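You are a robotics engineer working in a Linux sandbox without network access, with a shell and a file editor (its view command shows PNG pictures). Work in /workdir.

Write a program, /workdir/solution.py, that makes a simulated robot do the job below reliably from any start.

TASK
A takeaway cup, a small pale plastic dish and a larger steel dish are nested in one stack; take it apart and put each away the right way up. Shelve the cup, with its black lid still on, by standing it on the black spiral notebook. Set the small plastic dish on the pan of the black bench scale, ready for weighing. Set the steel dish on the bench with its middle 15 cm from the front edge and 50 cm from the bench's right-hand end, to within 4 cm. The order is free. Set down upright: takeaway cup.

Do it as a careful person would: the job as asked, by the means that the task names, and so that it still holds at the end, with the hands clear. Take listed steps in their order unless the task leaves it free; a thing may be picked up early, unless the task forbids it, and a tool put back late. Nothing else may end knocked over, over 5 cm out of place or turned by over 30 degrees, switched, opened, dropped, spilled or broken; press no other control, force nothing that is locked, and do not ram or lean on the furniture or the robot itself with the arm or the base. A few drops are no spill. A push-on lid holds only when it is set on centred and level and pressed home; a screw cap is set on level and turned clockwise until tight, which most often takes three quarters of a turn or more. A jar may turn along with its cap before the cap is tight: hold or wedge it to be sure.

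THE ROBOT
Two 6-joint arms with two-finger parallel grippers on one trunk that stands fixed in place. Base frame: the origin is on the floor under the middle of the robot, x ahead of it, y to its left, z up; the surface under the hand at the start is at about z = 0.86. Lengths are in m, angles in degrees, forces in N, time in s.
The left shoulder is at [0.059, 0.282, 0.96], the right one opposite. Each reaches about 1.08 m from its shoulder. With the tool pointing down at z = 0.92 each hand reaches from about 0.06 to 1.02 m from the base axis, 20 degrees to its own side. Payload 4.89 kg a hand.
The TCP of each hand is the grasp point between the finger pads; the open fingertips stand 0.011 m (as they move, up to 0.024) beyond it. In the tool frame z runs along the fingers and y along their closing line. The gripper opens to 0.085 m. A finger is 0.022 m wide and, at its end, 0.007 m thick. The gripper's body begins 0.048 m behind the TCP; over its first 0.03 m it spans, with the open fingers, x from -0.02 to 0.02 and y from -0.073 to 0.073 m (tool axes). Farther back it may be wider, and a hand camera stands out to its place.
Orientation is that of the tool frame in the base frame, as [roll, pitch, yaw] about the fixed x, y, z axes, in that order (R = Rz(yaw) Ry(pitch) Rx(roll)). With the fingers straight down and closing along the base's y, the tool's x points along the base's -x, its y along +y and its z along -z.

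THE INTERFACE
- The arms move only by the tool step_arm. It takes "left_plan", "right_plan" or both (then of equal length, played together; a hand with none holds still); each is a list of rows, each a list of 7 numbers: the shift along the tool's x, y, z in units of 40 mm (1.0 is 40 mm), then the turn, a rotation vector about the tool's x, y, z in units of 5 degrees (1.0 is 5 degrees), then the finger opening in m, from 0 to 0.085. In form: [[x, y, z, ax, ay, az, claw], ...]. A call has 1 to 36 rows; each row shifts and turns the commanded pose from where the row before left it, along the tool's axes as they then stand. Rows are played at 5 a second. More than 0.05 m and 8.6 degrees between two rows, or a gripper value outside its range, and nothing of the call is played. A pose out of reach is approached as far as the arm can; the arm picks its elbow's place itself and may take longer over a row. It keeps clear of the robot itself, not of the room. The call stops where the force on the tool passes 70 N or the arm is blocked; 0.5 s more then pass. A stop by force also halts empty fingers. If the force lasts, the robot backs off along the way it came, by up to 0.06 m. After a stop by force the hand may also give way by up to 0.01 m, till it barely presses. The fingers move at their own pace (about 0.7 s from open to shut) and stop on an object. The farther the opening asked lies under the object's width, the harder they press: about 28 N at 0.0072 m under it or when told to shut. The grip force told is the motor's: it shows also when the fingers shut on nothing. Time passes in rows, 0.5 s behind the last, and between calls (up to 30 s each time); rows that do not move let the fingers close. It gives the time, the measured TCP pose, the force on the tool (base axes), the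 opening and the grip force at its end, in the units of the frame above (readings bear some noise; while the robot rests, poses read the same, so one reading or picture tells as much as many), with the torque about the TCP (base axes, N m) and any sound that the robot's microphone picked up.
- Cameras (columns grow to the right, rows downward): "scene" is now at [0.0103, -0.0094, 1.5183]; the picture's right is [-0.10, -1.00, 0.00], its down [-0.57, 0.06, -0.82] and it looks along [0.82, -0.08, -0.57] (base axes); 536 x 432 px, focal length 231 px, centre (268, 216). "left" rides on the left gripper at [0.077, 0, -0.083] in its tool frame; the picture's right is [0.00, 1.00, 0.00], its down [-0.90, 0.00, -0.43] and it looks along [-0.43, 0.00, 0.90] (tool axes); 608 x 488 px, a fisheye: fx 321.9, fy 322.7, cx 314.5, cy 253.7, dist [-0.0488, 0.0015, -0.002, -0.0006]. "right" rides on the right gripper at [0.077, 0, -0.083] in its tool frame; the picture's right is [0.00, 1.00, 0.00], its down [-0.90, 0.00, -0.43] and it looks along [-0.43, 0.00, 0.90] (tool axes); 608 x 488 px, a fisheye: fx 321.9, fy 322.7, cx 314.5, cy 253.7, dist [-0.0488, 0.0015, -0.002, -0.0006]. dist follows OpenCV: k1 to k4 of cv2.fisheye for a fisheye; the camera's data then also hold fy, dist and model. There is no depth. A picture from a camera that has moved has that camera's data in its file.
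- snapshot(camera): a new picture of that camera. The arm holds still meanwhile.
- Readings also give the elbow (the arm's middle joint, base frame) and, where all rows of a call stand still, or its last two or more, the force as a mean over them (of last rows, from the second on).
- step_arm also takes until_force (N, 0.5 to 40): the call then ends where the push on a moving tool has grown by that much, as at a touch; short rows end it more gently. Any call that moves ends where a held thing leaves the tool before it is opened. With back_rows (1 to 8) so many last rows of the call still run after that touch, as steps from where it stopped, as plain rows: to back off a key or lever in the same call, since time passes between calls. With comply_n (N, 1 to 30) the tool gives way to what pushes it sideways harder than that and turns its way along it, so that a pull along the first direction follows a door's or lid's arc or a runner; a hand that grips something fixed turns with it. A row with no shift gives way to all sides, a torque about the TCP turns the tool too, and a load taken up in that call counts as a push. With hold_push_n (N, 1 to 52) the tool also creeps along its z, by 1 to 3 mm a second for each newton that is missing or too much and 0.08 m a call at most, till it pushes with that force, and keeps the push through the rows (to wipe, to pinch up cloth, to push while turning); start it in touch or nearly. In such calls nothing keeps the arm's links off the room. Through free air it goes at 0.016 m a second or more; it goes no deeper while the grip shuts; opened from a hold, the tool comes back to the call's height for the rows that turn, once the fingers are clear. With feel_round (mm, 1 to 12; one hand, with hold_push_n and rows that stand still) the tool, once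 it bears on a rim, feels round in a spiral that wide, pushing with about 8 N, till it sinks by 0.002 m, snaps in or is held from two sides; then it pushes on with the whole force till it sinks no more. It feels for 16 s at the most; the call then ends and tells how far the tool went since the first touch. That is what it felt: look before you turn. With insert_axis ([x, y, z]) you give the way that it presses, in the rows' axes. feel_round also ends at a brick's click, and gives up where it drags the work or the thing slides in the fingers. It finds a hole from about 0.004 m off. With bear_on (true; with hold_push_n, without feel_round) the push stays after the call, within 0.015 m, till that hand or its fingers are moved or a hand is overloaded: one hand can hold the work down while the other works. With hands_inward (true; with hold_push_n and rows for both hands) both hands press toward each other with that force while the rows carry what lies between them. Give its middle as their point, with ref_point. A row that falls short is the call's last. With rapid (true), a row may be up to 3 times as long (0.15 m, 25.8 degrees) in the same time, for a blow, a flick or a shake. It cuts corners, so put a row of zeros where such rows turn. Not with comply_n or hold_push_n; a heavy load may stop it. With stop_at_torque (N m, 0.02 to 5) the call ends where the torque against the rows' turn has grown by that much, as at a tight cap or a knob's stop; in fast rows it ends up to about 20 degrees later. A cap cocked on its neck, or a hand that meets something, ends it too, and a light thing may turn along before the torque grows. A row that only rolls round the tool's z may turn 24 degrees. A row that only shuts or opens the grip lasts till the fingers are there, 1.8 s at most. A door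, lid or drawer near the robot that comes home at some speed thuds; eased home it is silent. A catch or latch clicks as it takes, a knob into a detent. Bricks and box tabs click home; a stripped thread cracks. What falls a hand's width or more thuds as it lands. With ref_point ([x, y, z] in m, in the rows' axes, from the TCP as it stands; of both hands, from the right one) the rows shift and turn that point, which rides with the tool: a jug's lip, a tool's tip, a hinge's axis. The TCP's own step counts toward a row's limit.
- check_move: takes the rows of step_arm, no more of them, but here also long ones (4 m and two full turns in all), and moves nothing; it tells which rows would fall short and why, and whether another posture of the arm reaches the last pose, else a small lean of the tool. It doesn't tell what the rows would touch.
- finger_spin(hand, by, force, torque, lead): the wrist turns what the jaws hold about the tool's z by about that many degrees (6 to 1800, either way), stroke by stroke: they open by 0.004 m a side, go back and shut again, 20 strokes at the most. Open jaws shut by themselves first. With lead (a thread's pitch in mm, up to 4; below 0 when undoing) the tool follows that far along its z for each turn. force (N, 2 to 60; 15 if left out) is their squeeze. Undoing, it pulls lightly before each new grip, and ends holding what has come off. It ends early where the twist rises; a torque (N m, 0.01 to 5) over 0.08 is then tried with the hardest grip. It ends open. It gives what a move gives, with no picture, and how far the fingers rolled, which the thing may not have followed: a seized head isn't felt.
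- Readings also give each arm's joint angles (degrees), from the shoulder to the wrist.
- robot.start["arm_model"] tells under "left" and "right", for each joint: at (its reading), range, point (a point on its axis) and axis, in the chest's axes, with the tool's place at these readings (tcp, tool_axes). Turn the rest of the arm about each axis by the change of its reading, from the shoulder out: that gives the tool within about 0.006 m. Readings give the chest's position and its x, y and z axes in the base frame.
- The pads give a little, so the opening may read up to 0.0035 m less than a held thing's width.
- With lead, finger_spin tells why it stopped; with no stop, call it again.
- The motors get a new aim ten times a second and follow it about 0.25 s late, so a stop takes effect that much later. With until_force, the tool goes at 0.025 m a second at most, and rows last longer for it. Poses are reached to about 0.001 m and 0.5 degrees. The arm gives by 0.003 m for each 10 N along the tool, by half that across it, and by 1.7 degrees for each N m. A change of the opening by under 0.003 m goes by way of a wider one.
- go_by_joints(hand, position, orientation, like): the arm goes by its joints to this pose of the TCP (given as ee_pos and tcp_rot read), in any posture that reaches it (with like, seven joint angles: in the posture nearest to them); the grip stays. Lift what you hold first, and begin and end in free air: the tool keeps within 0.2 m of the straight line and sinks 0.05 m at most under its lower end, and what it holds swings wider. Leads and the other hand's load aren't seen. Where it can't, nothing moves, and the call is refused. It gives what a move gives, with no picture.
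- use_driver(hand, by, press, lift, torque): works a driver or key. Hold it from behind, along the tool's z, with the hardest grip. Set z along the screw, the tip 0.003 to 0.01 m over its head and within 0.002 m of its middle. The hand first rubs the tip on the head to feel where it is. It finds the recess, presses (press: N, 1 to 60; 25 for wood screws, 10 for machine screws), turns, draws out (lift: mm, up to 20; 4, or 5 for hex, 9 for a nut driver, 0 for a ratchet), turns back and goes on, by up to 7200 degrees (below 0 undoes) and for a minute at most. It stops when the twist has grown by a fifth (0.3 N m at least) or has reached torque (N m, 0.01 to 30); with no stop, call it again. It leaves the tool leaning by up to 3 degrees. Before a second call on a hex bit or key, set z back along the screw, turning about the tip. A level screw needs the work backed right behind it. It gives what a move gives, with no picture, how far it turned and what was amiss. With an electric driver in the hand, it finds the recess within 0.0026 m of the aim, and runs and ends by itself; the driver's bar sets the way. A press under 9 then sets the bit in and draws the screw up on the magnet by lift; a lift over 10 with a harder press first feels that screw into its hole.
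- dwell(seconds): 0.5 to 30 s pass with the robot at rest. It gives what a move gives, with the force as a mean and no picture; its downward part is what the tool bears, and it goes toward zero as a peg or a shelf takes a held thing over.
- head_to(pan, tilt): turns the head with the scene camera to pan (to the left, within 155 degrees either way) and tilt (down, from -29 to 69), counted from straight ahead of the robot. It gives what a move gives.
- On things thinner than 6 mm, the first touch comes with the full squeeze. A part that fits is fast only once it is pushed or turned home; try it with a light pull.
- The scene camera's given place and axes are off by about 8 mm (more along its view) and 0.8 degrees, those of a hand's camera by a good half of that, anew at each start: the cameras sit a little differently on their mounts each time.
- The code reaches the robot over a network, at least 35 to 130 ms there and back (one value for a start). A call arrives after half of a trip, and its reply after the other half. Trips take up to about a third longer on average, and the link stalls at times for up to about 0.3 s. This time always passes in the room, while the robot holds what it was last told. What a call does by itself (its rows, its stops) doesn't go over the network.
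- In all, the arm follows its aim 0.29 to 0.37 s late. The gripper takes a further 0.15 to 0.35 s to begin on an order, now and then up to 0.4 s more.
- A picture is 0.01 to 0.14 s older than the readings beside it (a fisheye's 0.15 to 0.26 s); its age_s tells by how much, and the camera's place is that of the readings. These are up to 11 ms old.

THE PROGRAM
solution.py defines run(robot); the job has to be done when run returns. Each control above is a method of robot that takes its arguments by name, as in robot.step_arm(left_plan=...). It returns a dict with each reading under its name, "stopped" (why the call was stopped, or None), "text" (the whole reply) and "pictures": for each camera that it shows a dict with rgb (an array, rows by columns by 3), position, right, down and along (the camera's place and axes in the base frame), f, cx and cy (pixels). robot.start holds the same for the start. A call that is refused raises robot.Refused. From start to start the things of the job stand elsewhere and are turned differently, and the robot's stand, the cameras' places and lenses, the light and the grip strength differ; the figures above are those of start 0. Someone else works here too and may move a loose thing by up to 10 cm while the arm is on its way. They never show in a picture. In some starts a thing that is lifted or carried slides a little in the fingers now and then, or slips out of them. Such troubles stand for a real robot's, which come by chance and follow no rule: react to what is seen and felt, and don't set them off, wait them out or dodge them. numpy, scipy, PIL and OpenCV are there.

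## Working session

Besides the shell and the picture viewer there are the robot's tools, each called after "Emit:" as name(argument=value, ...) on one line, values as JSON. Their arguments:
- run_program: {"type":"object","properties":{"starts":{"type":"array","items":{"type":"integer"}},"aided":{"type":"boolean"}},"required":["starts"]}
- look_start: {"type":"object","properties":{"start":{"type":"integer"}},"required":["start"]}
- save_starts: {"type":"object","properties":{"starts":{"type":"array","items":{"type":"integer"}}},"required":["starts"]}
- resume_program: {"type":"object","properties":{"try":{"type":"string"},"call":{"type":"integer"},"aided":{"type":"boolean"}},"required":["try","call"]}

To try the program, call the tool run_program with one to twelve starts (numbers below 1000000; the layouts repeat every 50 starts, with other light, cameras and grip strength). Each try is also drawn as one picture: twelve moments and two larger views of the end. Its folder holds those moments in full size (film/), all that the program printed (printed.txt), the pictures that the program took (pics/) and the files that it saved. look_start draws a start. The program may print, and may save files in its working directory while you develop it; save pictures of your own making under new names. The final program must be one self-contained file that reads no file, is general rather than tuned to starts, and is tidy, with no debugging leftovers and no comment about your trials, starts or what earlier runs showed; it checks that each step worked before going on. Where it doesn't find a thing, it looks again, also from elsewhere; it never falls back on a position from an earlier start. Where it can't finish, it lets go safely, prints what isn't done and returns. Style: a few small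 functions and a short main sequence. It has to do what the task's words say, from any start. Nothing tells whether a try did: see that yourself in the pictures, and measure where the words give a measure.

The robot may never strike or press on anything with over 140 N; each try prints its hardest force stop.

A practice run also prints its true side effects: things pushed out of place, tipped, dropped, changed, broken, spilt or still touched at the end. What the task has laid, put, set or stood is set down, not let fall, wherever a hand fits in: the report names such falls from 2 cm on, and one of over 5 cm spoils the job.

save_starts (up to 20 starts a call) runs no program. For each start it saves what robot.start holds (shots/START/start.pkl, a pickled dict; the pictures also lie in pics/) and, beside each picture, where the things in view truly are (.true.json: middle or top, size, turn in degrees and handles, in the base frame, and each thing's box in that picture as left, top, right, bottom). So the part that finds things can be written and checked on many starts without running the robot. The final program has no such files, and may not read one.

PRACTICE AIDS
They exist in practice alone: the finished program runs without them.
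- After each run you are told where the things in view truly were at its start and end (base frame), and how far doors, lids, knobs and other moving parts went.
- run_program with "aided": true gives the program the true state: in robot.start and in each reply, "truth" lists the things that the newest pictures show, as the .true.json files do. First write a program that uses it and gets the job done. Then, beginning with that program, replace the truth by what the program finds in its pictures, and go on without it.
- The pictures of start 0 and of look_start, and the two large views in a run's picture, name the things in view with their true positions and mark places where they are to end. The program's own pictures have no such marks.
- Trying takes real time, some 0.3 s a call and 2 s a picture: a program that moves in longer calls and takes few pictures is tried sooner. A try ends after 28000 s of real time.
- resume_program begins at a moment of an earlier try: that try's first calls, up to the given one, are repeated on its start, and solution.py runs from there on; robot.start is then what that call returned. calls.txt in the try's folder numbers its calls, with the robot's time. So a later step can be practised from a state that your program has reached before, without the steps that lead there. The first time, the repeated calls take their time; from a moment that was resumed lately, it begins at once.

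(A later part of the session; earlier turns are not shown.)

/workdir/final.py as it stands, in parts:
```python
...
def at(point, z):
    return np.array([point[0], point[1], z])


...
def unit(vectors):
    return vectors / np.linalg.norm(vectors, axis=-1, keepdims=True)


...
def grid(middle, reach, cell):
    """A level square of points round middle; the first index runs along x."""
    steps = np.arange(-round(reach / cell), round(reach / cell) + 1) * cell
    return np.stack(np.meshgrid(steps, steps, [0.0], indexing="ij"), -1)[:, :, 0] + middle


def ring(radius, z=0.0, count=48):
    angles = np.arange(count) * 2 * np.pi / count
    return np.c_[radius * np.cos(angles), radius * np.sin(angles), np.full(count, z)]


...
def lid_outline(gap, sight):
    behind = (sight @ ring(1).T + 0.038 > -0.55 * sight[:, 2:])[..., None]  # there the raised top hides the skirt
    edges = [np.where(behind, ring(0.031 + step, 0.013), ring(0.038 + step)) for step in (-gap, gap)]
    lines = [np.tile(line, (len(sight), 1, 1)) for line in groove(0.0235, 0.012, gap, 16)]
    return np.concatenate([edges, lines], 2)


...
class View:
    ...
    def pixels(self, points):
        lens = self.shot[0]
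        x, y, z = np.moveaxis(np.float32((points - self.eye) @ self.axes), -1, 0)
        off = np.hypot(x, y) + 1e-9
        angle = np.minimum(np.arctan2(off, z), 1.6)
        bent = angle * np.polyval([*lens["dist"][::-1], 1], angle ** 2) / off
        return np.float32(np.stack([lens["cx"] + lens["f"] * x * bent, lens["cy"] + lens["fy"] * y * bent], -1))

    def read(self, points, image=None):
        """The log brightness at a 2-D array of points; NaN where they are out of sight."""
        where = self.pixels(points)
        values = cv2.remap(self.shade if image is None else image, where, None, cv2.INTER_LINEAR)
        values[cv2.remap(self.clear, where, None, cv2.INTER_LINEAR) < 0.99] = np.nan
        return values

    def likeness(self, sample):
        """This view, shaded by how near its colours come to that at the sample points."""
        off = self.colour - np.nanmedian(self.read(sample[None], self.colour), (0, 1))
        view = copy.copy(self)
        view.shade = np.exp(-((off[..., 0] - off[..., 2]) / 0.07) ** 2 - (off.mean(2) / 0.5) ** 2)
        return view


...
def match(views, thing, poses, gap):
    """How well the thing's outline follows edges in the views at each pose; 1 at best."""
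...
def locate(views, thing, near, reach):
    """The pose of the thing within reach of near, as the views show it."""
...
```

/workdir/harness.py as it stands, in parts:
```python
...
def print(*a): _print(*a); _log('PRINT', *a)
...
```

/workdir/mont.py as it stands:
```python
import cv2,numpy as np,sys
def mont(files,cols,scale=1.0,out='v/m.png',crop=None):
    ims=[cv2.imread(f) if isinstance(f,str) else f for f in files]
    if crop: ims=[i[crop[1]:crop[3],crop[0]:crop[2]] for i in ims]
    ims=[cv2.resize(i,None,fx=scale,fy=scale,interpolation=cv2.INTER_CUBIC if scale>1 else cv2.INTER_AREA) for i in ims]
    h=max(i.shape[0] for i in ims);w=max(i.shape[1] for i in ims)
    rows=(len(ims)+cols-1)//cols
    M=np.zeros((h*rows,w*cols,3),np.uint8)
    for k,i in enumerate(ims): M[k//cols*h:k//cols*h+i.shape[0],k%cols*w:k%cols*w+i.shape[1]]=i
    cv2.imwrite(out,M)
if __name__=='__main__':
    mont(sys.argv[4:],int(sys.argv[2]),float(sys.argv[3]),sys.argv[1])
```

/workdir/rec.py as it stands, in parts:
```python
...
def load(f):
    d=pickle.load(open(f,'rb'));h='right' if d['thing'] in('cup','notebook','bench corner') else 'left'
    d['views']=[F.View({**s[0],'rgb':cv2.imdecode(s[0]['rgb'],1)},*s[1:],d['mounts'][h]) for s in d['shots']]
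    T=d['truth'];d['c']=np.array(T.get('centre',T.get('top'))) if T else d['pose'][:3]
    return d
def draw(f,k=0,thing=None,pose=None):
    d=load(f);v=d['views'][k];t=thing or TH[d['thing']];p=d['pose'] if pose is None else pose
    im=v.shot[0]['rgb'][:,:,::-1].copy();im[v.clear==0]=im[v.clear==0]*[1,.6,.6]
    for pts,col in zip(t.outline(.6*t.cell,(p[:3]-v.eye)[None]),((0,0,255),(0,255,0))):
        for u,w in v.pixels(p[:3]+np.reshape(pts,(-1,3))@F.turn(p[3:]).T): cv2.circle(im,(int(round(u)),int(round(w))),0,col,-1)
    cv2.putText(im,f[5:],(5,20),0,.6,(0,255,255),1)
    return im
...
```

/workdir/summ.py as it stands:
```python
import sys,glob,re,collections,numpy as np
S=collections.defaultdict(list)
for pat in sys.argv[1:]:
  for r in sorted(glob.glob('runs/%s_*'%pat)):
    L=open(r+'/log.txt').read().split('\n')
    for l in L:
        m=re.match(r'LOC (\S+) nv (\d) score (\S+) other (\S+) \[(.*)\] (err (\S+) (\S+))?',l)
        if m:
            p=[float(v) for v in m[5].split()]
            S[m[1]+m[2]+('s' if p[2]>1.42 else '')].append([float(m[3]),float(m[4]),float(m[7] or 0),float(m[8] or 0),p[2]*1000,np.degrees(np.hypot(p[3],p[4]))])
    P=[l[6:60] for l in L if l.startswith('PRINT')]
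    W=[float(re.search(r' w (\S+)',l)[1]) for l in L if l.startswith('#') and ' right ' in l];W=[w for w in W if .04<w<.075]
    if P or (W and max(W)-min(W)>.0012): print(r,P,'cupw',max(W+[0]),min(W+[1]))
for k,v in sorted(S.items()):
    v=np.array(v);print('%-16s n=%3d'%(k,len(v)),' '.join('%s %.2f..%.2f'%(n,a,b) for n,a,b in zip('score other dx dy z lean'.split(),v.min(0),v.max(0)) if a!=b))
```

```bash
cd /workdir && python summ.py 009 | cut -c1-200 | tail -12; for r in runs/009_*; do echo $r; grep -E "INJECT|LOC plastic|PRINT" -A0 $r/log.txt >/dev/null; python - $r <<'E'
import sys,re
last='';pr=''
for l in open(sys.argv[1]+'/log.txt'):
    if '* mint' in l: last=l.strip()[12:]
    if l.startswith('LOC plastic') and '0.9]' not in last and '0.885]' not in last: print('  ',l[22:100].strip(),'|',last)
    if l.startswith('PRINT') and 'inj' not in l and 'to be seen' not in l: print('  ',l.strip()[:70])
E
done
```

```text
runs/009_start50 ['injected slip', 'injected slip', 'the plastic dish is not to be seen from here', 'injected slip'] cupw 0.0657 0.0629
bench_corner5    n=  8 score 0.86..0.96 other 0.00..0.52 dx -1.00..1.70 dy 4.40..6.90
cup2             n=  8 score 0.70..0.81 other 0.36..0.40 dx -1.10..0.20 dy -0.90..0.40 z 949.60..951.60
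cup2s            n= 18 score 0.40..0.56 other 0.25..0.30 dx 0.30..3.30 dy -0.60..1.50 z 1467.80..1470.70
cup5             n=  8 score 0.68..0.80 other 0.24..0.28 dx -0.90..0.10 dy -0.70..0.80 z 949.80..951.40
notebook1        n=  8 score 0.80..1.00 other 0.00..0.75 dx -4.40..2.40 dy -4.20..-0.40
notebook2        n= 24 score 0.73..1.00 other 0.00..0.55 dx -9.10..2.20 dy -7.80..-0.00
plastic_dish2    n= 58 score 0.41..0.98 other 0.17..0.42 dx -4.70..1.30 dy -3.10..5.50 z 881.00..924.60 lean 0.18..29.46
scale1           n=  8 score 0.78..0.83 other 0.42..0.49 dx -1.20..0.60 dy -2.60..2.10
scale2           n= 54 score 0.82..0.97 other 0.00..0.50 dx -1.40..0.30 dy -1.30..0.90
scale5           n=  8 score 0.78..0.81 other 0.00..0.44 dx -0.30..2.10 dy -0.40..1.00
steel_dish2      n= 24 score 0.79..0.82 other 0.00..0.27 dx -1.30..0.40 dy -1.20..1.50 z 901.90..903.20 lean 0.16..1.10
runs/009_start26
   score 0.98 other 0.24 [ 0.3904 -0.0447  0.9007 -0.3915 -0.1971  0.    ] err -1 | [0.392, -0.048, 0.891] -92.0 26 [0.856, 0.927]
   score 0.77 other 0.26 [ 0.6028  0.0582  0.8895  0.1736 -0.0624  0.    ] err 0. | [0.602, 0.061, 0.88] -100.0 11 [0.859, 0.901]
   PRINT the fingers met something on their way to the plastic dish
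   score 0.94 other 0.29 [ 0.6018  0.059   0.8903  0.152  -0.0763  0.    ] err -0 | [0.602, 0.061, 0.88] -100.0 11 [0.859, 0.901]
runs/009_start27
   score 0.88 other 0.23 [ 0.3999 -0.1079  0.9242  0.0063  0.0002  0.    ] err -1 | [0.401, -0.109, 0.913] -94.0 0 [0.902, 0.924]
   score 0.89 other 0.21 [ 0.3964 -0.0411  0.8816  0.0203 -0.0081  0.    ] err -0 | [0.397, -0.042, 0.871] -103.0 0 [0.86, 0.882]
   PRINT stopped in row 1 (left hand): the held thing left the tool; the 
   score 0.92 other 0.26 [ 0.3921 -0.0286  0.881   0.0103 -0.0311  0.    ] err -0 | [0.393, -0.029, 0.871] -105.0 0 [0.86, 0.882]
   PRINT the fingers met something on their way to the plastic dish
   score 0.93 other 0.29 [ 0.392  -0.0288  0.8813  0.0151 -0.0275  0.    ] err -1 | [0.393, -0.029, 0.871] -105.0 0 [0.86, 0.882]
   PRINT stopped in row 6 (left hand): the held thing left the tool; the 
   score 0.93 other 0.26 [ 0.3891 -0.0238  0.8811  0.0166 -0.0328  0.    ] err -0 | [0.39, -0.024, 0.871] -104.0 0 [0.86, 0.882]
runs/009_start28
   score 0.86 other 0.23 [ 0.3985 -0.0601  0.9246  0.0104 -0.0016  0.    ] err -0 | [0.399, -0.061, 0.913] -92.0 0 [0.902, 0.924]
   score 0.96 other 0.17 [ 0.404   0.0045  0.9015 -0.4406  0.0559  0.    ] err -0 | [0.404, 0.0, 0.892] -86.0 27 [0.856, 0.928]
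   score 0.46 other 0.27 [ 0.6243  0.1513  0.9029 -0.0566 -0.2275  0.    ] err -4 | [0.629, 0.153, 0.887] -79.0 19 [0.857, 0.917]
   score 0.52 other 0.30 [ 0.6258  0.1499  0.9018 -0.0192 -0.3207  0.    ] err -3 | [0.629, 0.153, 0.887] -79.0 19 [0.857, 0.917]
runs/009_start29
   score 0.88 other 0.25 [ 0.3995 -0.0669  0.9242  0.0062 -0.0055  0.    ] err -0 | [0.4, -0.067, 0.913] -92.0 0 [0.902, 0.924]
   score 0.98 other 0.25 [ 0.3983 -0.0034  0.9029 -0.5016 -0.1128  0.    ] err -0 | [0.399, -0.008, 0.894] -93.0 29 [0.855, 0.932]
runs/009_start31
   score 0.86 other 0.26 [ 0.3491 -0.007   0.9243  0.0118 -0.0019  0.    ] err -0 | [0.35, -0.008, 0.913] -91.0 0 [0.902, 0.924]
   score 0.98 other 0.26 [ 0.3466  0.0565  0.9003 -0.4617 -0.1034  0.    ] err -1 | [0.348, 0.052, 0.891] -92.0 26 [0.856, 0.927]
   score 0.56 other 0.28 [0.5588 0.1685 0.881  0.0372 0.0636 0.    ] err 0.8 -1.5 | [0.558, 0.17, 0.881] -85.0 12 [0.856, 0.907]
   PRINT the plastic dish is not where it was
   score 0.87 other 0.26 [0.5583 0.1694 0.8912 0.0935 0.1462 0.    ] err 0.3 -0.6 | [0.558, 0.17, 0.881] -85.0 12 [0.856, 0.907]
runs/009_start33
   score 0.85 other 0.25 [ 0.3983 -0.065   0.9239  0.0053  0.0007  0.    ] err -0 | [0.399, -0.065, 0.913] -92.0 0 [0.902, 0.924]
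   score 0.45 other 0.26 [ 0.3999 -0.0117  0.8926 -0.1511  0.0544  0.    ] err -1 | [0.401, -0.012, 0.895] -93.0 31 [0.858, 0.932]
   score 0.44 other 0.30 [ 0.3998 -0.0138  0.89   -0.1546  0.0657  0.    ] err -1 | [0.401, -0.012, 0.895] -93.0 31 [0.858, 0.932]
   score 0.67 other 0.42 [ 0.3991 -0.0065  0.9067 -0.4397 -0.0437  0.    ] err -1 | [0.401, -0.012, 0.895] -93.0 31 [0.858, 0.932]
   PRINT the plastic dish is not where it was
   score 0.88 other 0.21 [0.4627 0.0231 0.8817 0.0047 0.0005 0.    ] err -1.3 -0. | [0.464, 0.024, 0.871] -100.0 0 [0.86, 0.882]
   score 0.50 other 0.26 [ 0.5987  0.1165  0.8879  0.2095 -0.1833  0.    ] err 0. | [0.598, 0.119, 0.882] -80.0 13 [0.856, 0.907]
runs/009_start34
   score 0.95 other 0.30 [ 0.3611  0.0058  0.8998 -0.4343  0.0188  0.    ] err -0 | [0.362, 0.001, 0.891] -88.0 26 [0.856, 0.927]
   score 0.63 other 0.22 [ 0.4509  0.152   0.8923 -0.113  -0.1046  0.    ] err -2 | [0.453, 0.15, 0.88] -91.0 11 [0.856, 0.903]
   PRINT the plastic dish is not where it was
   score 0.91 other 0.27 [0.3869 0.2081 0.8817 0.0206 0.0075 0.    ] err -0.1 0.1 | [0.387, 0.208, 0.871] -80.0 0 [0.86, 0.882]
runs/009_start50
   score 0.41 other 0.24 [ 0.3967 -0.0013  0.8909 -0.0846 -0.0342  0.    ] err -1 | [0.398, -0.003, 0.892] -99.0 27 [0.855, 0.929]
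   score 0.96 other 0.29 [ 0.3971  0.0017  0.9018 -0.4719 -0.0349  0.    ] err -0 | [0.398, -0.003, 0.892] -99.0 27 [0.855, 0.929]
   score 0.79 other 0.33 [ 0.5326  0.1473  0.8943 -0.2564 -0.1742  0.    ] err -2 | [0.535, 0.145, 0.886] -101.0 18 [0.854, 0.919]
```

```bash
cd /workdir && python - <<'E'
from rec import *
d=load('runs/009_start50/loc_020_scale.pkl')
ims=[]
for k in (0,):
    v=d['views'][k]
    P=F.grid(np.array([.58,.08,.87]),.33,.0007)[::-1,::-1]
    im=cv2.remap(v.shot[0]['rgb'][:,:,::-1].copy(),v.pixels(P),None,cv2.INTER_CUBIC);ims.append(im)
d=load('runs/009_start50/loc_020_cup.pkl');v=d['views'][0]
ims.append(cv2.remap(v.shot[0]['rgb'][:,:,::-1].copy(),v.pixels(P),None,cv2.INTER_CUBIC))
mont(ims,2,.8,'m.png')
E
```

```text
(no output)
```

View /workdir/m.png

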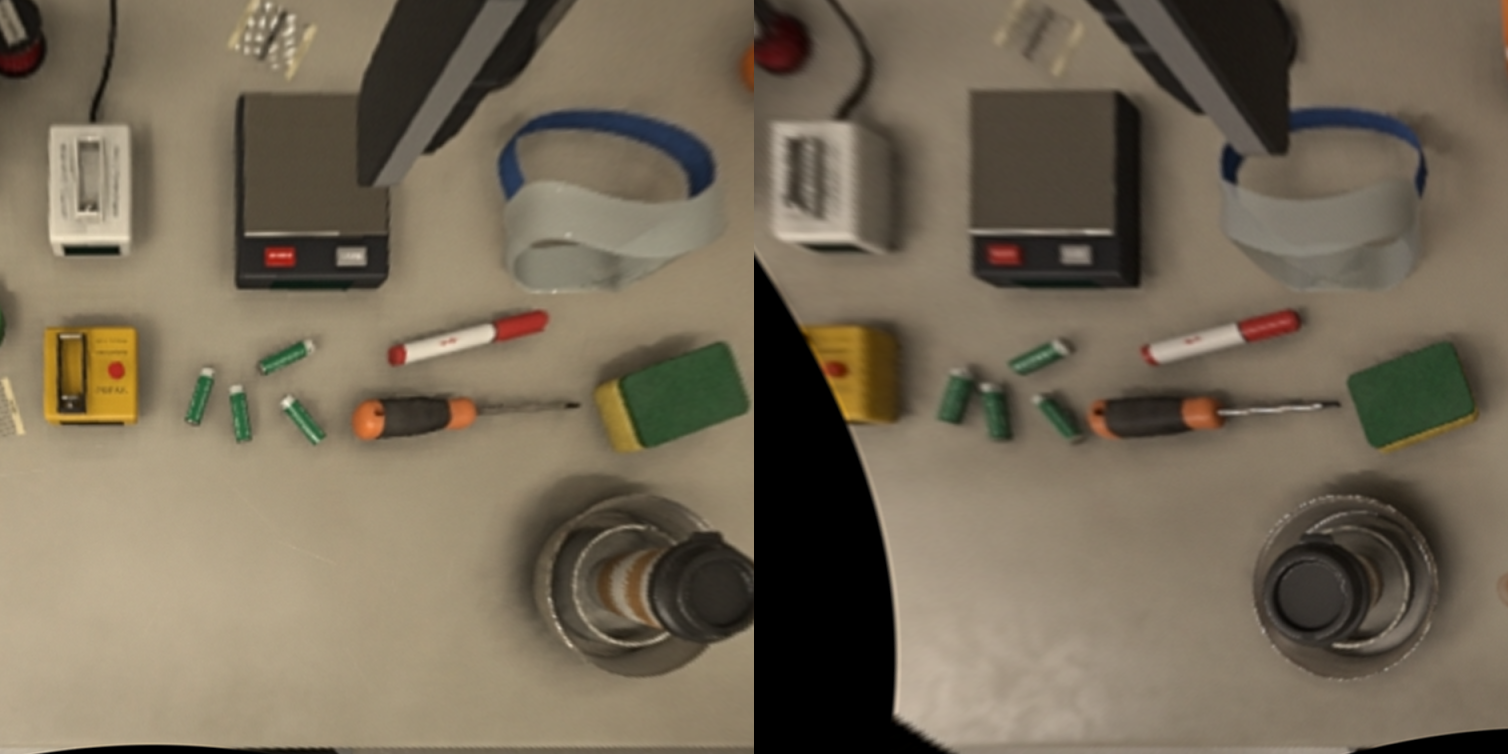

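```bash
cd /workdir && grep -h "LOC cup nv 2" runs/009_start27/log.txt | cut -c1-120; ls runs/009_start27/*cup*; python - <<'E'
from rec import *
fs=[f for f in sorted(glob.glob('runs/00[6-9]_*/loc_*_cup.pkl')) if pickle.load(open(f,'rb'))['pose'][2]>1.4]
S=[]
for f in fs:
    d=load(f);S.append(F.match(d['views'],F.CUP,d['pose'][None],.0024)[0])
o=np.argsort(S);print(len(fs),np.round(np.array(S)[o][:12]*100),[fs[i][5:-8] for i in o[:12]])
ims=[];seen=set()
for i in o:
    r=fs[i].split('/')[1]
    if r in seen: continue
    seen.add(r);d=load(fs[i]);u,w=d['views'][0].pixels(d['pose'][:3]).astype(int)
    im=draw(fs[i])[max(w-50,0):max(w-50,0)+150,u-90:u+90];ims.append(cv2.resize((255*(im/255.)**.7).astype(np.uint8),None,fx=2.6,fy=2.6,interpolation=cv2.INTER_NEAREST))
    if len(ims)==6:break
mont(ims,3,1,'m.png')
E
```

```text
LOC cup nv 2 score 0.74 other 0.38 [ 0.4    -0.1703  0.9506  0.      0.      0.    ] err -0.0 -0.3 0.8s
LOC cup nv 2 score 0.41 other 0.30 [ 0.7921 -0.2396  1.4688  0.      0.      0.    ] err 2.1 0.4 0.5s
LOC cup nv 2 score 0.46 other 0.29 [ 0.7929 -0.2385  1.4678  0.      0.      0.    ] err 2.9 1.5 0.5s
LOC cup nv 2 score 0.40 other 0.26 [ 0.7921 -0.2394  1.4687  0.      0.      0.    ] err 2.1 0.6 0.5s
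LOC cup nv 2 score 0.45 other 0.28 [ 0.7923 -0.239   1.4687  0.      0.      0.    ] err 2.3 1.0 0.5s
runs/009_start27/loc_020_cup.pkl
runs/009_start27/loc_030_cup.pkl
runs/009_start27/loc_050_cup.pkl
runs/009_start27/loc_054_cup.pkl
runs/009_start27/loc_196_cup.pkl
runs/009_start27/loc_200_cup.pkl
46 [40. 41. 44. 44. 45. 45. 46. 46. 47. 47. 47. 48.] ['009_start27/loc_196', '009_start27/loc_050', '008_start22/loc_050', '009_start28/loc_050', '009_start27/loc_200', '009_start31/loc_050', '009_start27/loc_054', '009_start31/loc_177', '009_start28/loc_171', '008_start22/loc_110', '008_start15/loc_050', '009_start34/loc_177']
```

View /workdir/m.png

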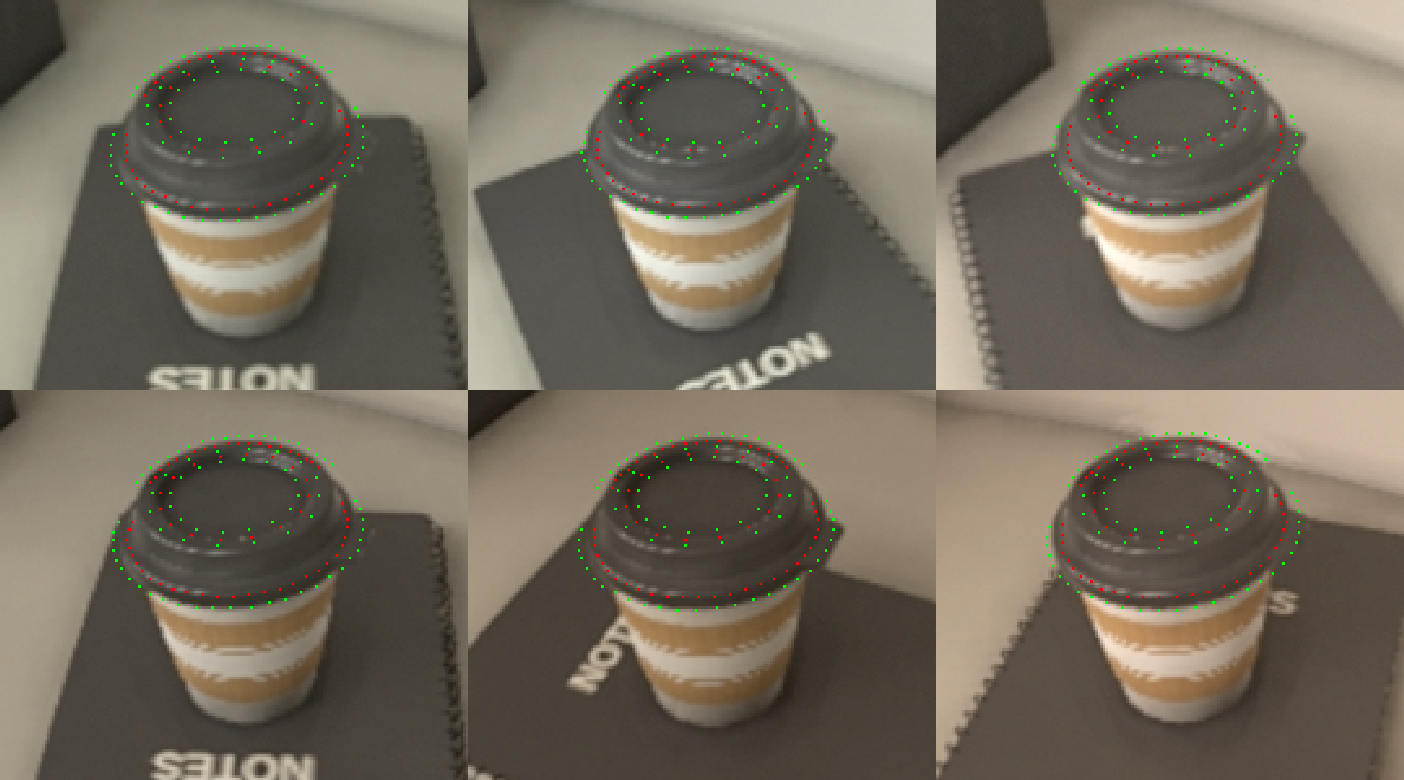

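```bash
cd /workdir && python - <<'E'
from rec import *
fs=sorted(glob.glob('runs/00[89]_*/loc_*_cup.pkl'))
P={0:[],1:[]}
zs=np.arange(0,.076,.003)
for f in fs:
    d=load(f)
    if len(d['views'])==5: continue
    for v in d['views']:
        s=d['pose'][:3]-v.eye;h=-F.unit(F.at(s,0))
        pts=d['pose'][:3]+np.outer(.035-.125*zs,h)-np.outer(zs,[0,0,1])
        r=v.read(pts[None])[0];P[int(d['pose'][2]>1.4)].append(np.r_[r-np.nanmax(r),np.degrees(np.arcsin(-F.unit(s)[2]))/100])
print((zs*1000).astype(int))
for k in P: print(np.round(np.nanmean(P[k],0)*100).astype(int));print(np.round(np.nanstd(P[k],0)*100).astype(int))
E
```

```text
[ 0  3  6  9 12 15 18 21 24 27 30 33 36 39 42 45 48 51 54 57 60 63 66 69 72 75]
[-68 -74 -71 -51 -46 -43 -39 -33 -22 -10  -4  -4 -10 -22 -34 -41 -44 -41 -35 -34 -36 -36 -35 -33 -32 -29  59]
[17 19 14 17  8  9  8  9 10  9  6  4  7 17 25 31 34 31 26 25 27 27 26 25 23 21  8]
[-108 -131  -68  -14  -18  -49  -57  -54  -46  -26   -7    0   -2   -8  -28  -51  -68  -73  -74  -64  -61  -66  -76 -103 -136 -138   39]
[10  9 19  4  8  7  2  2  7 10  5  1  2  5 10 10  3  3  4  4  3  4  8 13  9  9  2]
```

```bash
cd /workdir && sed -i "s/'s'\*(p\[2\]>1.42)/'s'*int(p[2]>1.42)/" ev.py && time python ev.py 'runs/009_*/loc_*_cup.pkl' 'runs/009_*/loc_*_plastic.pkl' 'runs/008_start18/loc_*_plastic.pkl' 2>&1 | tail -30
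```

```text
cup2             n=  8 score 59.6..66.6 other 26.3..30.0 gain -0.1..1.5 dx -1.0..0.1 dy -0.8..0.2 z 948.4..951.5 t 1.9..2.4
      runs/009_start29/loc_030_cup.pkl [ 59.6  30.    0.2  -0.2  -0.1 948.4   0.    2.4]
      runs/009_start28/loc_030_cup.pkl [ 60.5  29.8  -0.1   0.1  -0.7 951.5   0.    1.9]
      runs/009_start33/loc_030_cup.pkl [ 61.   27.5   1.5  -0.1  -0.6 949.9   0.    1.9]
cup2s            n= 18 score 47.2..63.1 other 19.5..31.8 gain -11.2..0.0 dx -3.0..4.9 dy -4.0..1.1 z 1468.3..1475.4 t 1.3..1.7
      runs/009_start27/loc_196_cup.pkl [  47.2   24.6   -8.     1.    -1.1 1472.     0.     1.4]
      runs/009_start27/loc_050_cup.pkl [  49.4   24.2   -6.     1.7   -0.9 1471.     0.     1.4]
      runs/009_start31/loc_050_cup.pkl [  50.2   23.8   -8.7    1.     1.1 1470.6    0.     1.6]
cup5             n=  8 score 49.5..56.9 other 15.9..19.9 gain -2.5..0.7 dx -0.6..0.3 dy -1.3..0.3 z 948.4..952.4 t 7.6..8.5
      runs/009_start28/loc_020_cup.pkl [ 49.5  16.5  -0.4   0.3  -0.6 948.4   0.    8. ]
      runs/009_start34/loc_020_cup.pkl [ 50.9  19.6   0.3   0.3  -0.2 951.9   0.    8.5]
      runs/009_start50/loc_020_cup.pkl [ 51.7  17.3  -0.6  -0.6   0.  950.1   0.    8.3]
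plastic dish1    n=  4 score 89.9..95.9 other 0.0..68.3 gain 0.1..24.0 dx -3.5..-0.0 dy -6.4..0.8 z 894.8..922.2 lean 2.0..3.1 t 0.1..0.2
      runs/008_start18/loc_156_plastic.pkl [ 89.9  40.3  21.6  -3.5  -6.4 921.4   2.    0.2]
      runs/008_start18/loc_082_plastic.pkl [ 90.8  68.3  24.   -2.7  -6.4 921.    2.2   0.2]
      runs/008_start18/loc_170_plastic.pkl [ 95.4   0.    6.5  -1.    0.8 922.2   3.1   0.2]
plastic dish2    n= 78 score 50.2..98.5 other 0.0..45.0 gain -0.3..76.7 dx -175.0..1.5 dy -249.5..119.1 z 879.9..924.6 lean 0.2..31.7 t 0.6..1.4
      runs/009_start33/loc_135_plastic.pkl [ 50.2  27.5   0.2   0.3  -2.9 888.   15.1   1.2]
      runs/009_start28/loc_117_plastic.pkl [ 54.5  28.8   8.1  -1.4  -0.5 894.4  25.5   1.2]
      runs/009_start28/loc_121_plastic.pkl [ 55.7  29.9   3.9  -3.3  -0.1 895.4  21.3   1.2]
real	1m42.919s
user	3m15.859s
sys	0m3.876s
```

```bash
cd /workdir && python - <<'E'
s=open('final.py').read()
s=s.replace('''    for gap in np.linspace(1.2, 0.2, 16).clip(0.4) * thing.cell:''','''    for gap in np.linspace(1.2, 0.3, 16).clip(0.5) * thing.cell:''')
s=s.replace('''best[:1], 0.6 * thing.cell)[0], best[0]''','''best[:1], gap)[0], best[0]''')
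s=s.replace('''ring(0.038 + step))''','''ring(0.038 + step, -0.002))''')
open('final.py','w').write(s)
E
cat > t6.py <<'E'
from ev import *
G=lambda *P:[f for p in P for f in sorted(glob.glob(p))]
ev(G('runs/00[89]_*/loc_*_cup.pkl'),worst=1)
print('absent');ev(G('runs/009_*/loc_025_notebook.pkl','runs/009_*/loc_06?_plastic.pkl'),'cup');ev(G('runs/009_*/loc_*_steel.pkl'),'plastic dish')
ev(G('runs/009_*/loc_05?_scale.pkl'),'plastic dish');ev(G('runs/009_*/loc_05?_scale.pkl'),'steel dish')
print('others');ev(G('runs/00[79]_*/loc_*_steel.pkl','runs/00[79]_*/loc_*_notebook.pkl','runs/008_*/loc_*_notebook.pkl','runs/007_*/loc_*_scale.pkl','runs/009_*/loc_020_bench.pkl'),worst=1)
E
time python t6.py 2>&1 | tail -40
```

```text
cup1             n= 10 score 77.2..80.9 other 0.0..33.7 gain -0.5..4.1 dx -0.8..0.1 dy 0.9..2.5 z 947.1..949.0 t 0.5..0.5
      runs/008_start18/loc_032_cup.pkl [ 77.2  24.2   1.7  -0.7   2.3 947.2   0.    0.5]
cup2             n= 18 score 56.7..64.2 other 22.6..28.5 gain -2.2..-0.3 dx -0.9..0.8 dy -1.3..0.2 z 948.9..954.5 t 1.3..2.6
      runs/008_start18/loc_030_cup.pkl [ 56.7  28.4  -1.1   0.3  -0.5 950.1   0.    1.5]
cup2s            n= 38 score 48.8..66.8 other 16.5..30.7 gain -12.9..2.2 dx -1.0..3.9 dy -2.4..1.5 z 1469.0..1474.0 t 1.1..2.0
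      runs/009_start28/loc_171_cup.pkl [  48.8   29.9   -7.9    1.1   -1.8 1473.8    0.     1.5]
cup5             n= 18 score 42.8..58.3 other 11.1..20.9 gain -6.2..1.0 dx -0.9..0.5 dy -1.4..0.5 z 949.0..952.7 t 8.2..10.0
      runs/009_start34/loc_020_cup.pkl [ 42.8  17.   -6.2   0.5   0.2 949.    0.    8.8]
absent
cup2             n=  8 score 21.2..27.5 other 16.4..24.8 gain 53.8..60.5 dx 93.1..112.2 dy -29.1..-12.8 z 911.9..939.8 t 2.1..2.4
cup2s            n=  8 score 22.3..32.9 other 0.0..26.2 gain 19.3..32.8 dx -112.5..22.4 dy -77.0..235.4 z 1433.0..1494.7 t 1.5..1.8
plastic dish2    n= 24 score 40.2..44.8 other 14.3..41.7 gain 20.6..29.0 dx 21.6..36.8 dy -16.4..-2.6 z 884.7..921.2 lean 28.7..34.0 t 1.7..1.9
plastic dish2    n=  7 score 26.0..32.3 other 23.2..26.8 gain 25.7..31.9 dx 125.5..137.7 dy -171.7..-156.7 z 848.8..869.1 lean 2.0..8.1 t 1.6..1.9
steel dish2      n=  7 score 35.7..40.1 other 23.9..27.0 gain 33.3..38.5 dx 140.8..145.9 dy -159.7..-151.3 z 888.1..899.4 lean 6.9..13.5 t 0.9..1.1
others
bench corner5    n=  8 score 74.0..94.4 other 0.0..49.0 gain -12.1..0.0 dx -4.4..6.4 dy 1.9..7.7 t 1.1..1.2
      runs/009_start26/loc_020_bench.pkl [ 74.   46.  -12.1  -4.4   3.9 860.    0.    1.1]
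notebook1        n= 21 score 77.5..99.9 other 0.0..74.5 gain -7.2..5.6 dx -4.8..3.3 dy -6.8..1.3 t 0.2..0.4
      runs/008_start18/loc_038_notebook.pkl [  77.5   62.7    1.5    1.5    0.5 1399.     0.     0.2]
notebook2        n= 63 score 31.5..99.6 other 0.0..63.9 gain -55.8..9.3 dx -11.1..5.7 dy -7.7..5.4 t 1.0..1.4
      runs/007_start19/loc_046_notebook.pkl [  31.5    0.   -40.2   -4.3   -3.5 1399.     0.     1.1]
scale1           n=  3 score 68.7..76.7 other 43.5..46.2 gain -4.9..3.3 dx -2.5..-0.9 dy -0.8..3.1 t 0.2..0.3
      runs/007_start30/loc_073_scale.pkl [ 68.7  43.5  -4.9  -1.4  -0.8 889.    0.    0.3]
scale2           n= 11 score 67.3..97.3 other 0.0..44.4 gain -19.5..5.9 dx -2.0..1.9 dy -1.6..1.1 t 0.4..0.8
      runs/007_start30/loc_081_scale.pkl [ 67.3  40.1 -19.5   1.9  -0.  889.    0.    0.5]
scale5           n=  3 score 74.9..81.8 gain 0.0..13.0 dx 1.1..1.4 dy -0.7..0.9 t 2.2..2.6
      runs/007_start19/loc_020_scale.pkl [ 74.9   0.    0.    1.4   0.9 889.    0.    2.2]
steel dish1      n=  4 score 61.2..69.7 other 0.0..48.3 gain -0.2..3.8 dx -1.3..0.7 dy -6.3..0.9 z 897.4..903.7 lean 0.4..1.4 t 0.2..0.2
      runs/007_start7/loc_101_steel.pkl [ 61.2   0.    2.3  -1.3   0.9 901.7   0.8   0.2]
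steel dish2      n= 34 score 67.1..81.9 gain -3.9..-0.4 dx -2.1..0.2 dy -1.6..1.4 z 900.7..903.6 lean 0.1..1.5 t 0.7..1.1
      runs/007_start30/loc_102_steel.pkl [ 67.1   0.   -1.5  -0.    0.1 903.6   1.5   0.7]
real	4m19.178s
user	7m30.853s
sys	0m24.623s
```

```bash
cd /workdir && cat > t7.py <<'E'
from ev import *
G=lambda *P:[f for p in P for f in sorted(glob.glob(p))]
def old(views,thing,pose):
    random=np.random.default_rng(0);h,l,s=thing.play;play=np.array([thing.cell,thing.cell,h,l,l,s])
    for gap,spread in ((0.8,2),(0.6,1.5),(0.4,1.5),(0.4,0.8),(0.4,0.4),(0.4,0.2)):
        poses=pose+random.normal(size=(600,6))*random.random((600,1))*play*spread
        pose=poses[np.argmax(F.match(views,thing,poses,gap*thing.cell))]
    return pose
def mk(g,n,k,pop,f):
  def de(views,thing,pose):
    random=np.random.default_rng(0);h,l,s=thing.play;play=2.4*np.array([thing.cell,thing.cell,h,l,l,s])
    steps=random.normal(0,.4,(1000,6))
    for _ in range(n):
        best=steps[np.argsort(-F.match(views,thing,pose+steps*play,g*thing.cell))[:k]]
        a,b,c=random.choice(best,(3,pop));steps=np.vstack([best,a+f*(b-c)]).clip(-1,1)
    return pose+best[0]*play
  return de
VAR=[old,mk(.5,14,40,300,.6),mk(.5,12,30,200,.6)]
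def one(f):
    d=load(f);t=TH[d['thing']];V=d['views'];C=[]
    if t is F.CORNER: V=[v.likeness(np.array(d['near'])+[.3,.3,0]+F.ring(.12)) for v in V]
    F.refine=lambda v,t,p:(C.append(p),(1,p))[1]
    F.locate(V,t,np.r_[d['c'][:2] if t is F.PLASTIC else d['pose'][:2],d['pose'][2]]+np.random.default_rng(len(f)).uniform(-.004,.004,3),.04)
    out=[]
    for r in VAR:
        P=np.array([r(V,t,c) for c in C]);s=F.match(V,t,P,.5*t.cell);p=P[s.argmax()]
        out.append([s.max()*100,*(p[:2]-d['c'][:2]+(np.array([.15,.77]) if t is F.CORNER else 0))*1000,p[2]*1000])
    return t.name+str(len(V))+'s'*int(p[2]>1.42),f,out
R=collections.defaultdict(list)
fs=G('runs/009_*/loc_*_cup.pkl','runs/009_*/loc_1[0-4]*_plastic.pkl','runs/009_*/loc_09*_plastic.pkl','runs/007_*/loc_*_steel.pkl','runs/00[79]_*/loc_0*_notebook.pkl','runs/007_*/loc_*_scale.pkl','runs/009_*/loc_020_bench.pkl')
with mp.Pool() as P:
    for k,f,o in P.map(one,fs,1): R[k].append(o)
for k in sorted(R):
    o=np.array(R[k]);print(k,len(o))
    for j in range(len(VAR)): print('   loss %.1f'%(o[:,:,0].max(1)-o[:,j,0]).max(),o[:,j].min(0),o[:,j].max(0))
E
time python t7.py 2>&1 | tail -50
```

```text
bench corner5 8
   loss 1.1 [ 86.2  -0.8   4.5 860. ] [ 95.6   1.8   7.  860. ]
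   loss 0.2 [ 86.3  -1.1   4.4 860. ] [ 95.7   3.8   6.6 860. ]
   loss 0.0 [ 86.3  -1.    4.4 860. ] [ 95.7   3.8   7.7 860. ]
cup2 8
   loss 0.6 [ 58.8  -1.3  -0.7 950.1] [ 64.2   0.1   0.4 951.3]
   loss 0.0 [ 59.3  -1.3  -1.2 950.6] [ 64.3   0.2   0.  952.1]
   loss 0.0 [ 59.3  -1.3  -1.2 950.6] [ 64.3   0.2   0.1 952.2]
cup2s 18
   loss 0.5 [  59.1    2.2   -0.  1466.2] [  69.1    5.9    3.8 1470.2]
   loss 0.0 [  59.3    2.4   -0.1 1466.1] [  69.6    6.5    4.2 1470. ]
   loss 0.0 [  59.3    2.5   -0.1 1466.1] [  69.6    6.5    4.2 1469.9]
cup5 8
   loss 0.4 [ 48.7  -0.9  -0.8 950.6] [ 57.5   0.    0.8 951.9]
   loss 0.0 [ 48.9  -0.9  -0.8 950.8] [ 57.6   0.1   0.9 952. ]
   loss 0.0 [ 48.9  -0.9  -0.8 950.9] [ 57.6   0.1   0.9 952.1]
notebook1 11
   loss 4.8 [  79.7   -4.8   -4.1 1399. ] [  99.8    2.5    0.7 1399. ]
   loss 0.0 [  84.6   -4.8   -3.9 1399. ] [  99.8    2.1    2.1 1399. ]
   loss 1.4 [  83.2   -4.8   -3.9 1399. ] [  99.8    2.7    0.2 1399. ]
notebook2 22
   loss 4.0 [  69.3   -8.5   -7.3 1399. ] [  99.8    2.3    0.9 1399. ]
   loss 0.0 [  70.9   -8.9   -7.  1399. ] [  99.8    2.5    0.5 1399. ]
   loss 0.0 [  70.9   -8.9   -7.1 1399. ] [  99.8    2.6    0.5 1399. ]
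plastic dish2 31
   loss 50.4 [ 43.8  -4.7  -3.  880.6] [ 98.4   1.3   8.  917.9]
   loss 0.0 [ 51.8  -3.3  -2.9 879.9] [ 98.5   1.6   5.1 910.5]
   loss 3.8 [ 51.8  -3.5  -2.9 878.8] [ 98.5   1.5   5.  910.5]
scale1 3
   loss 0.8 [ 78.8  -1.   -0.8 889. ] [ 81.2  -0.3   1.4 889. ]
   loss 0.0 [ 79.6  -1.3  -0.7 889. ] [ 81.4  -0.4   1.7 889. ]
   loss 0.0 [ 79.6  -1.3  -0.7 889. ] [ 81.4  -0.4   1.7 889. ]
scale2 11
   loss 1.3 [ 79.8  -2.5  -0.5 889. ] [ 97.5   0.4   1.1 889. ]
   loss 0.0 [ 81.1  -2.2  -0.6 889. ] [ 97.6   0.6   1.2 889. ]
   loss 0.0 [ 81.1  -2.2  -0.6 889. ] [ 97.6   0.6   1.2 889. ]
scale5 3
   loss 0.2 [ 74.7   1.1  -0.6 889. ] [ 81.8   1.4   0.9 889. ]
   loss 0.0 [ 74.9   1.   -0.7 889. ] [ 81.8   1.4   0.9 889. ]
   loss 0.0 [ 74.9   1.   -0.6 889. ] [ 81.8   1.4   0.9 889. ]
steel dish1 4
   loss 3.1 [ 60.9  -1.5  -3.4 899.1] [ 69.5   0.9   3.2 902.8]
   loss 0.0 [ 61.3  -1.8  -6.3 897.4] [ 70.1   1.4   4.1 902.9]
   loss 0.1 [ 61.2  -1.9  -6.2 897.4] [ 70.    1.3   4.2 902.9]
steel dish2 10
   loss 1.5 [ 67.   -1.1  -1.5 901.7] [ 81.8   0.4   1.4 903.6]
   loss 0.0 [ 68.4  -1.3  -1.5 901.6] [ 82.7   1.    1.3 902.9]
   loss 0.0 [ 68.4  -1.2  -1.5 901.5] [ 82.7   1.1   1.2 902.9]
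real	1m13.755s
user	2m21.542s
sys	0m3.895s
```

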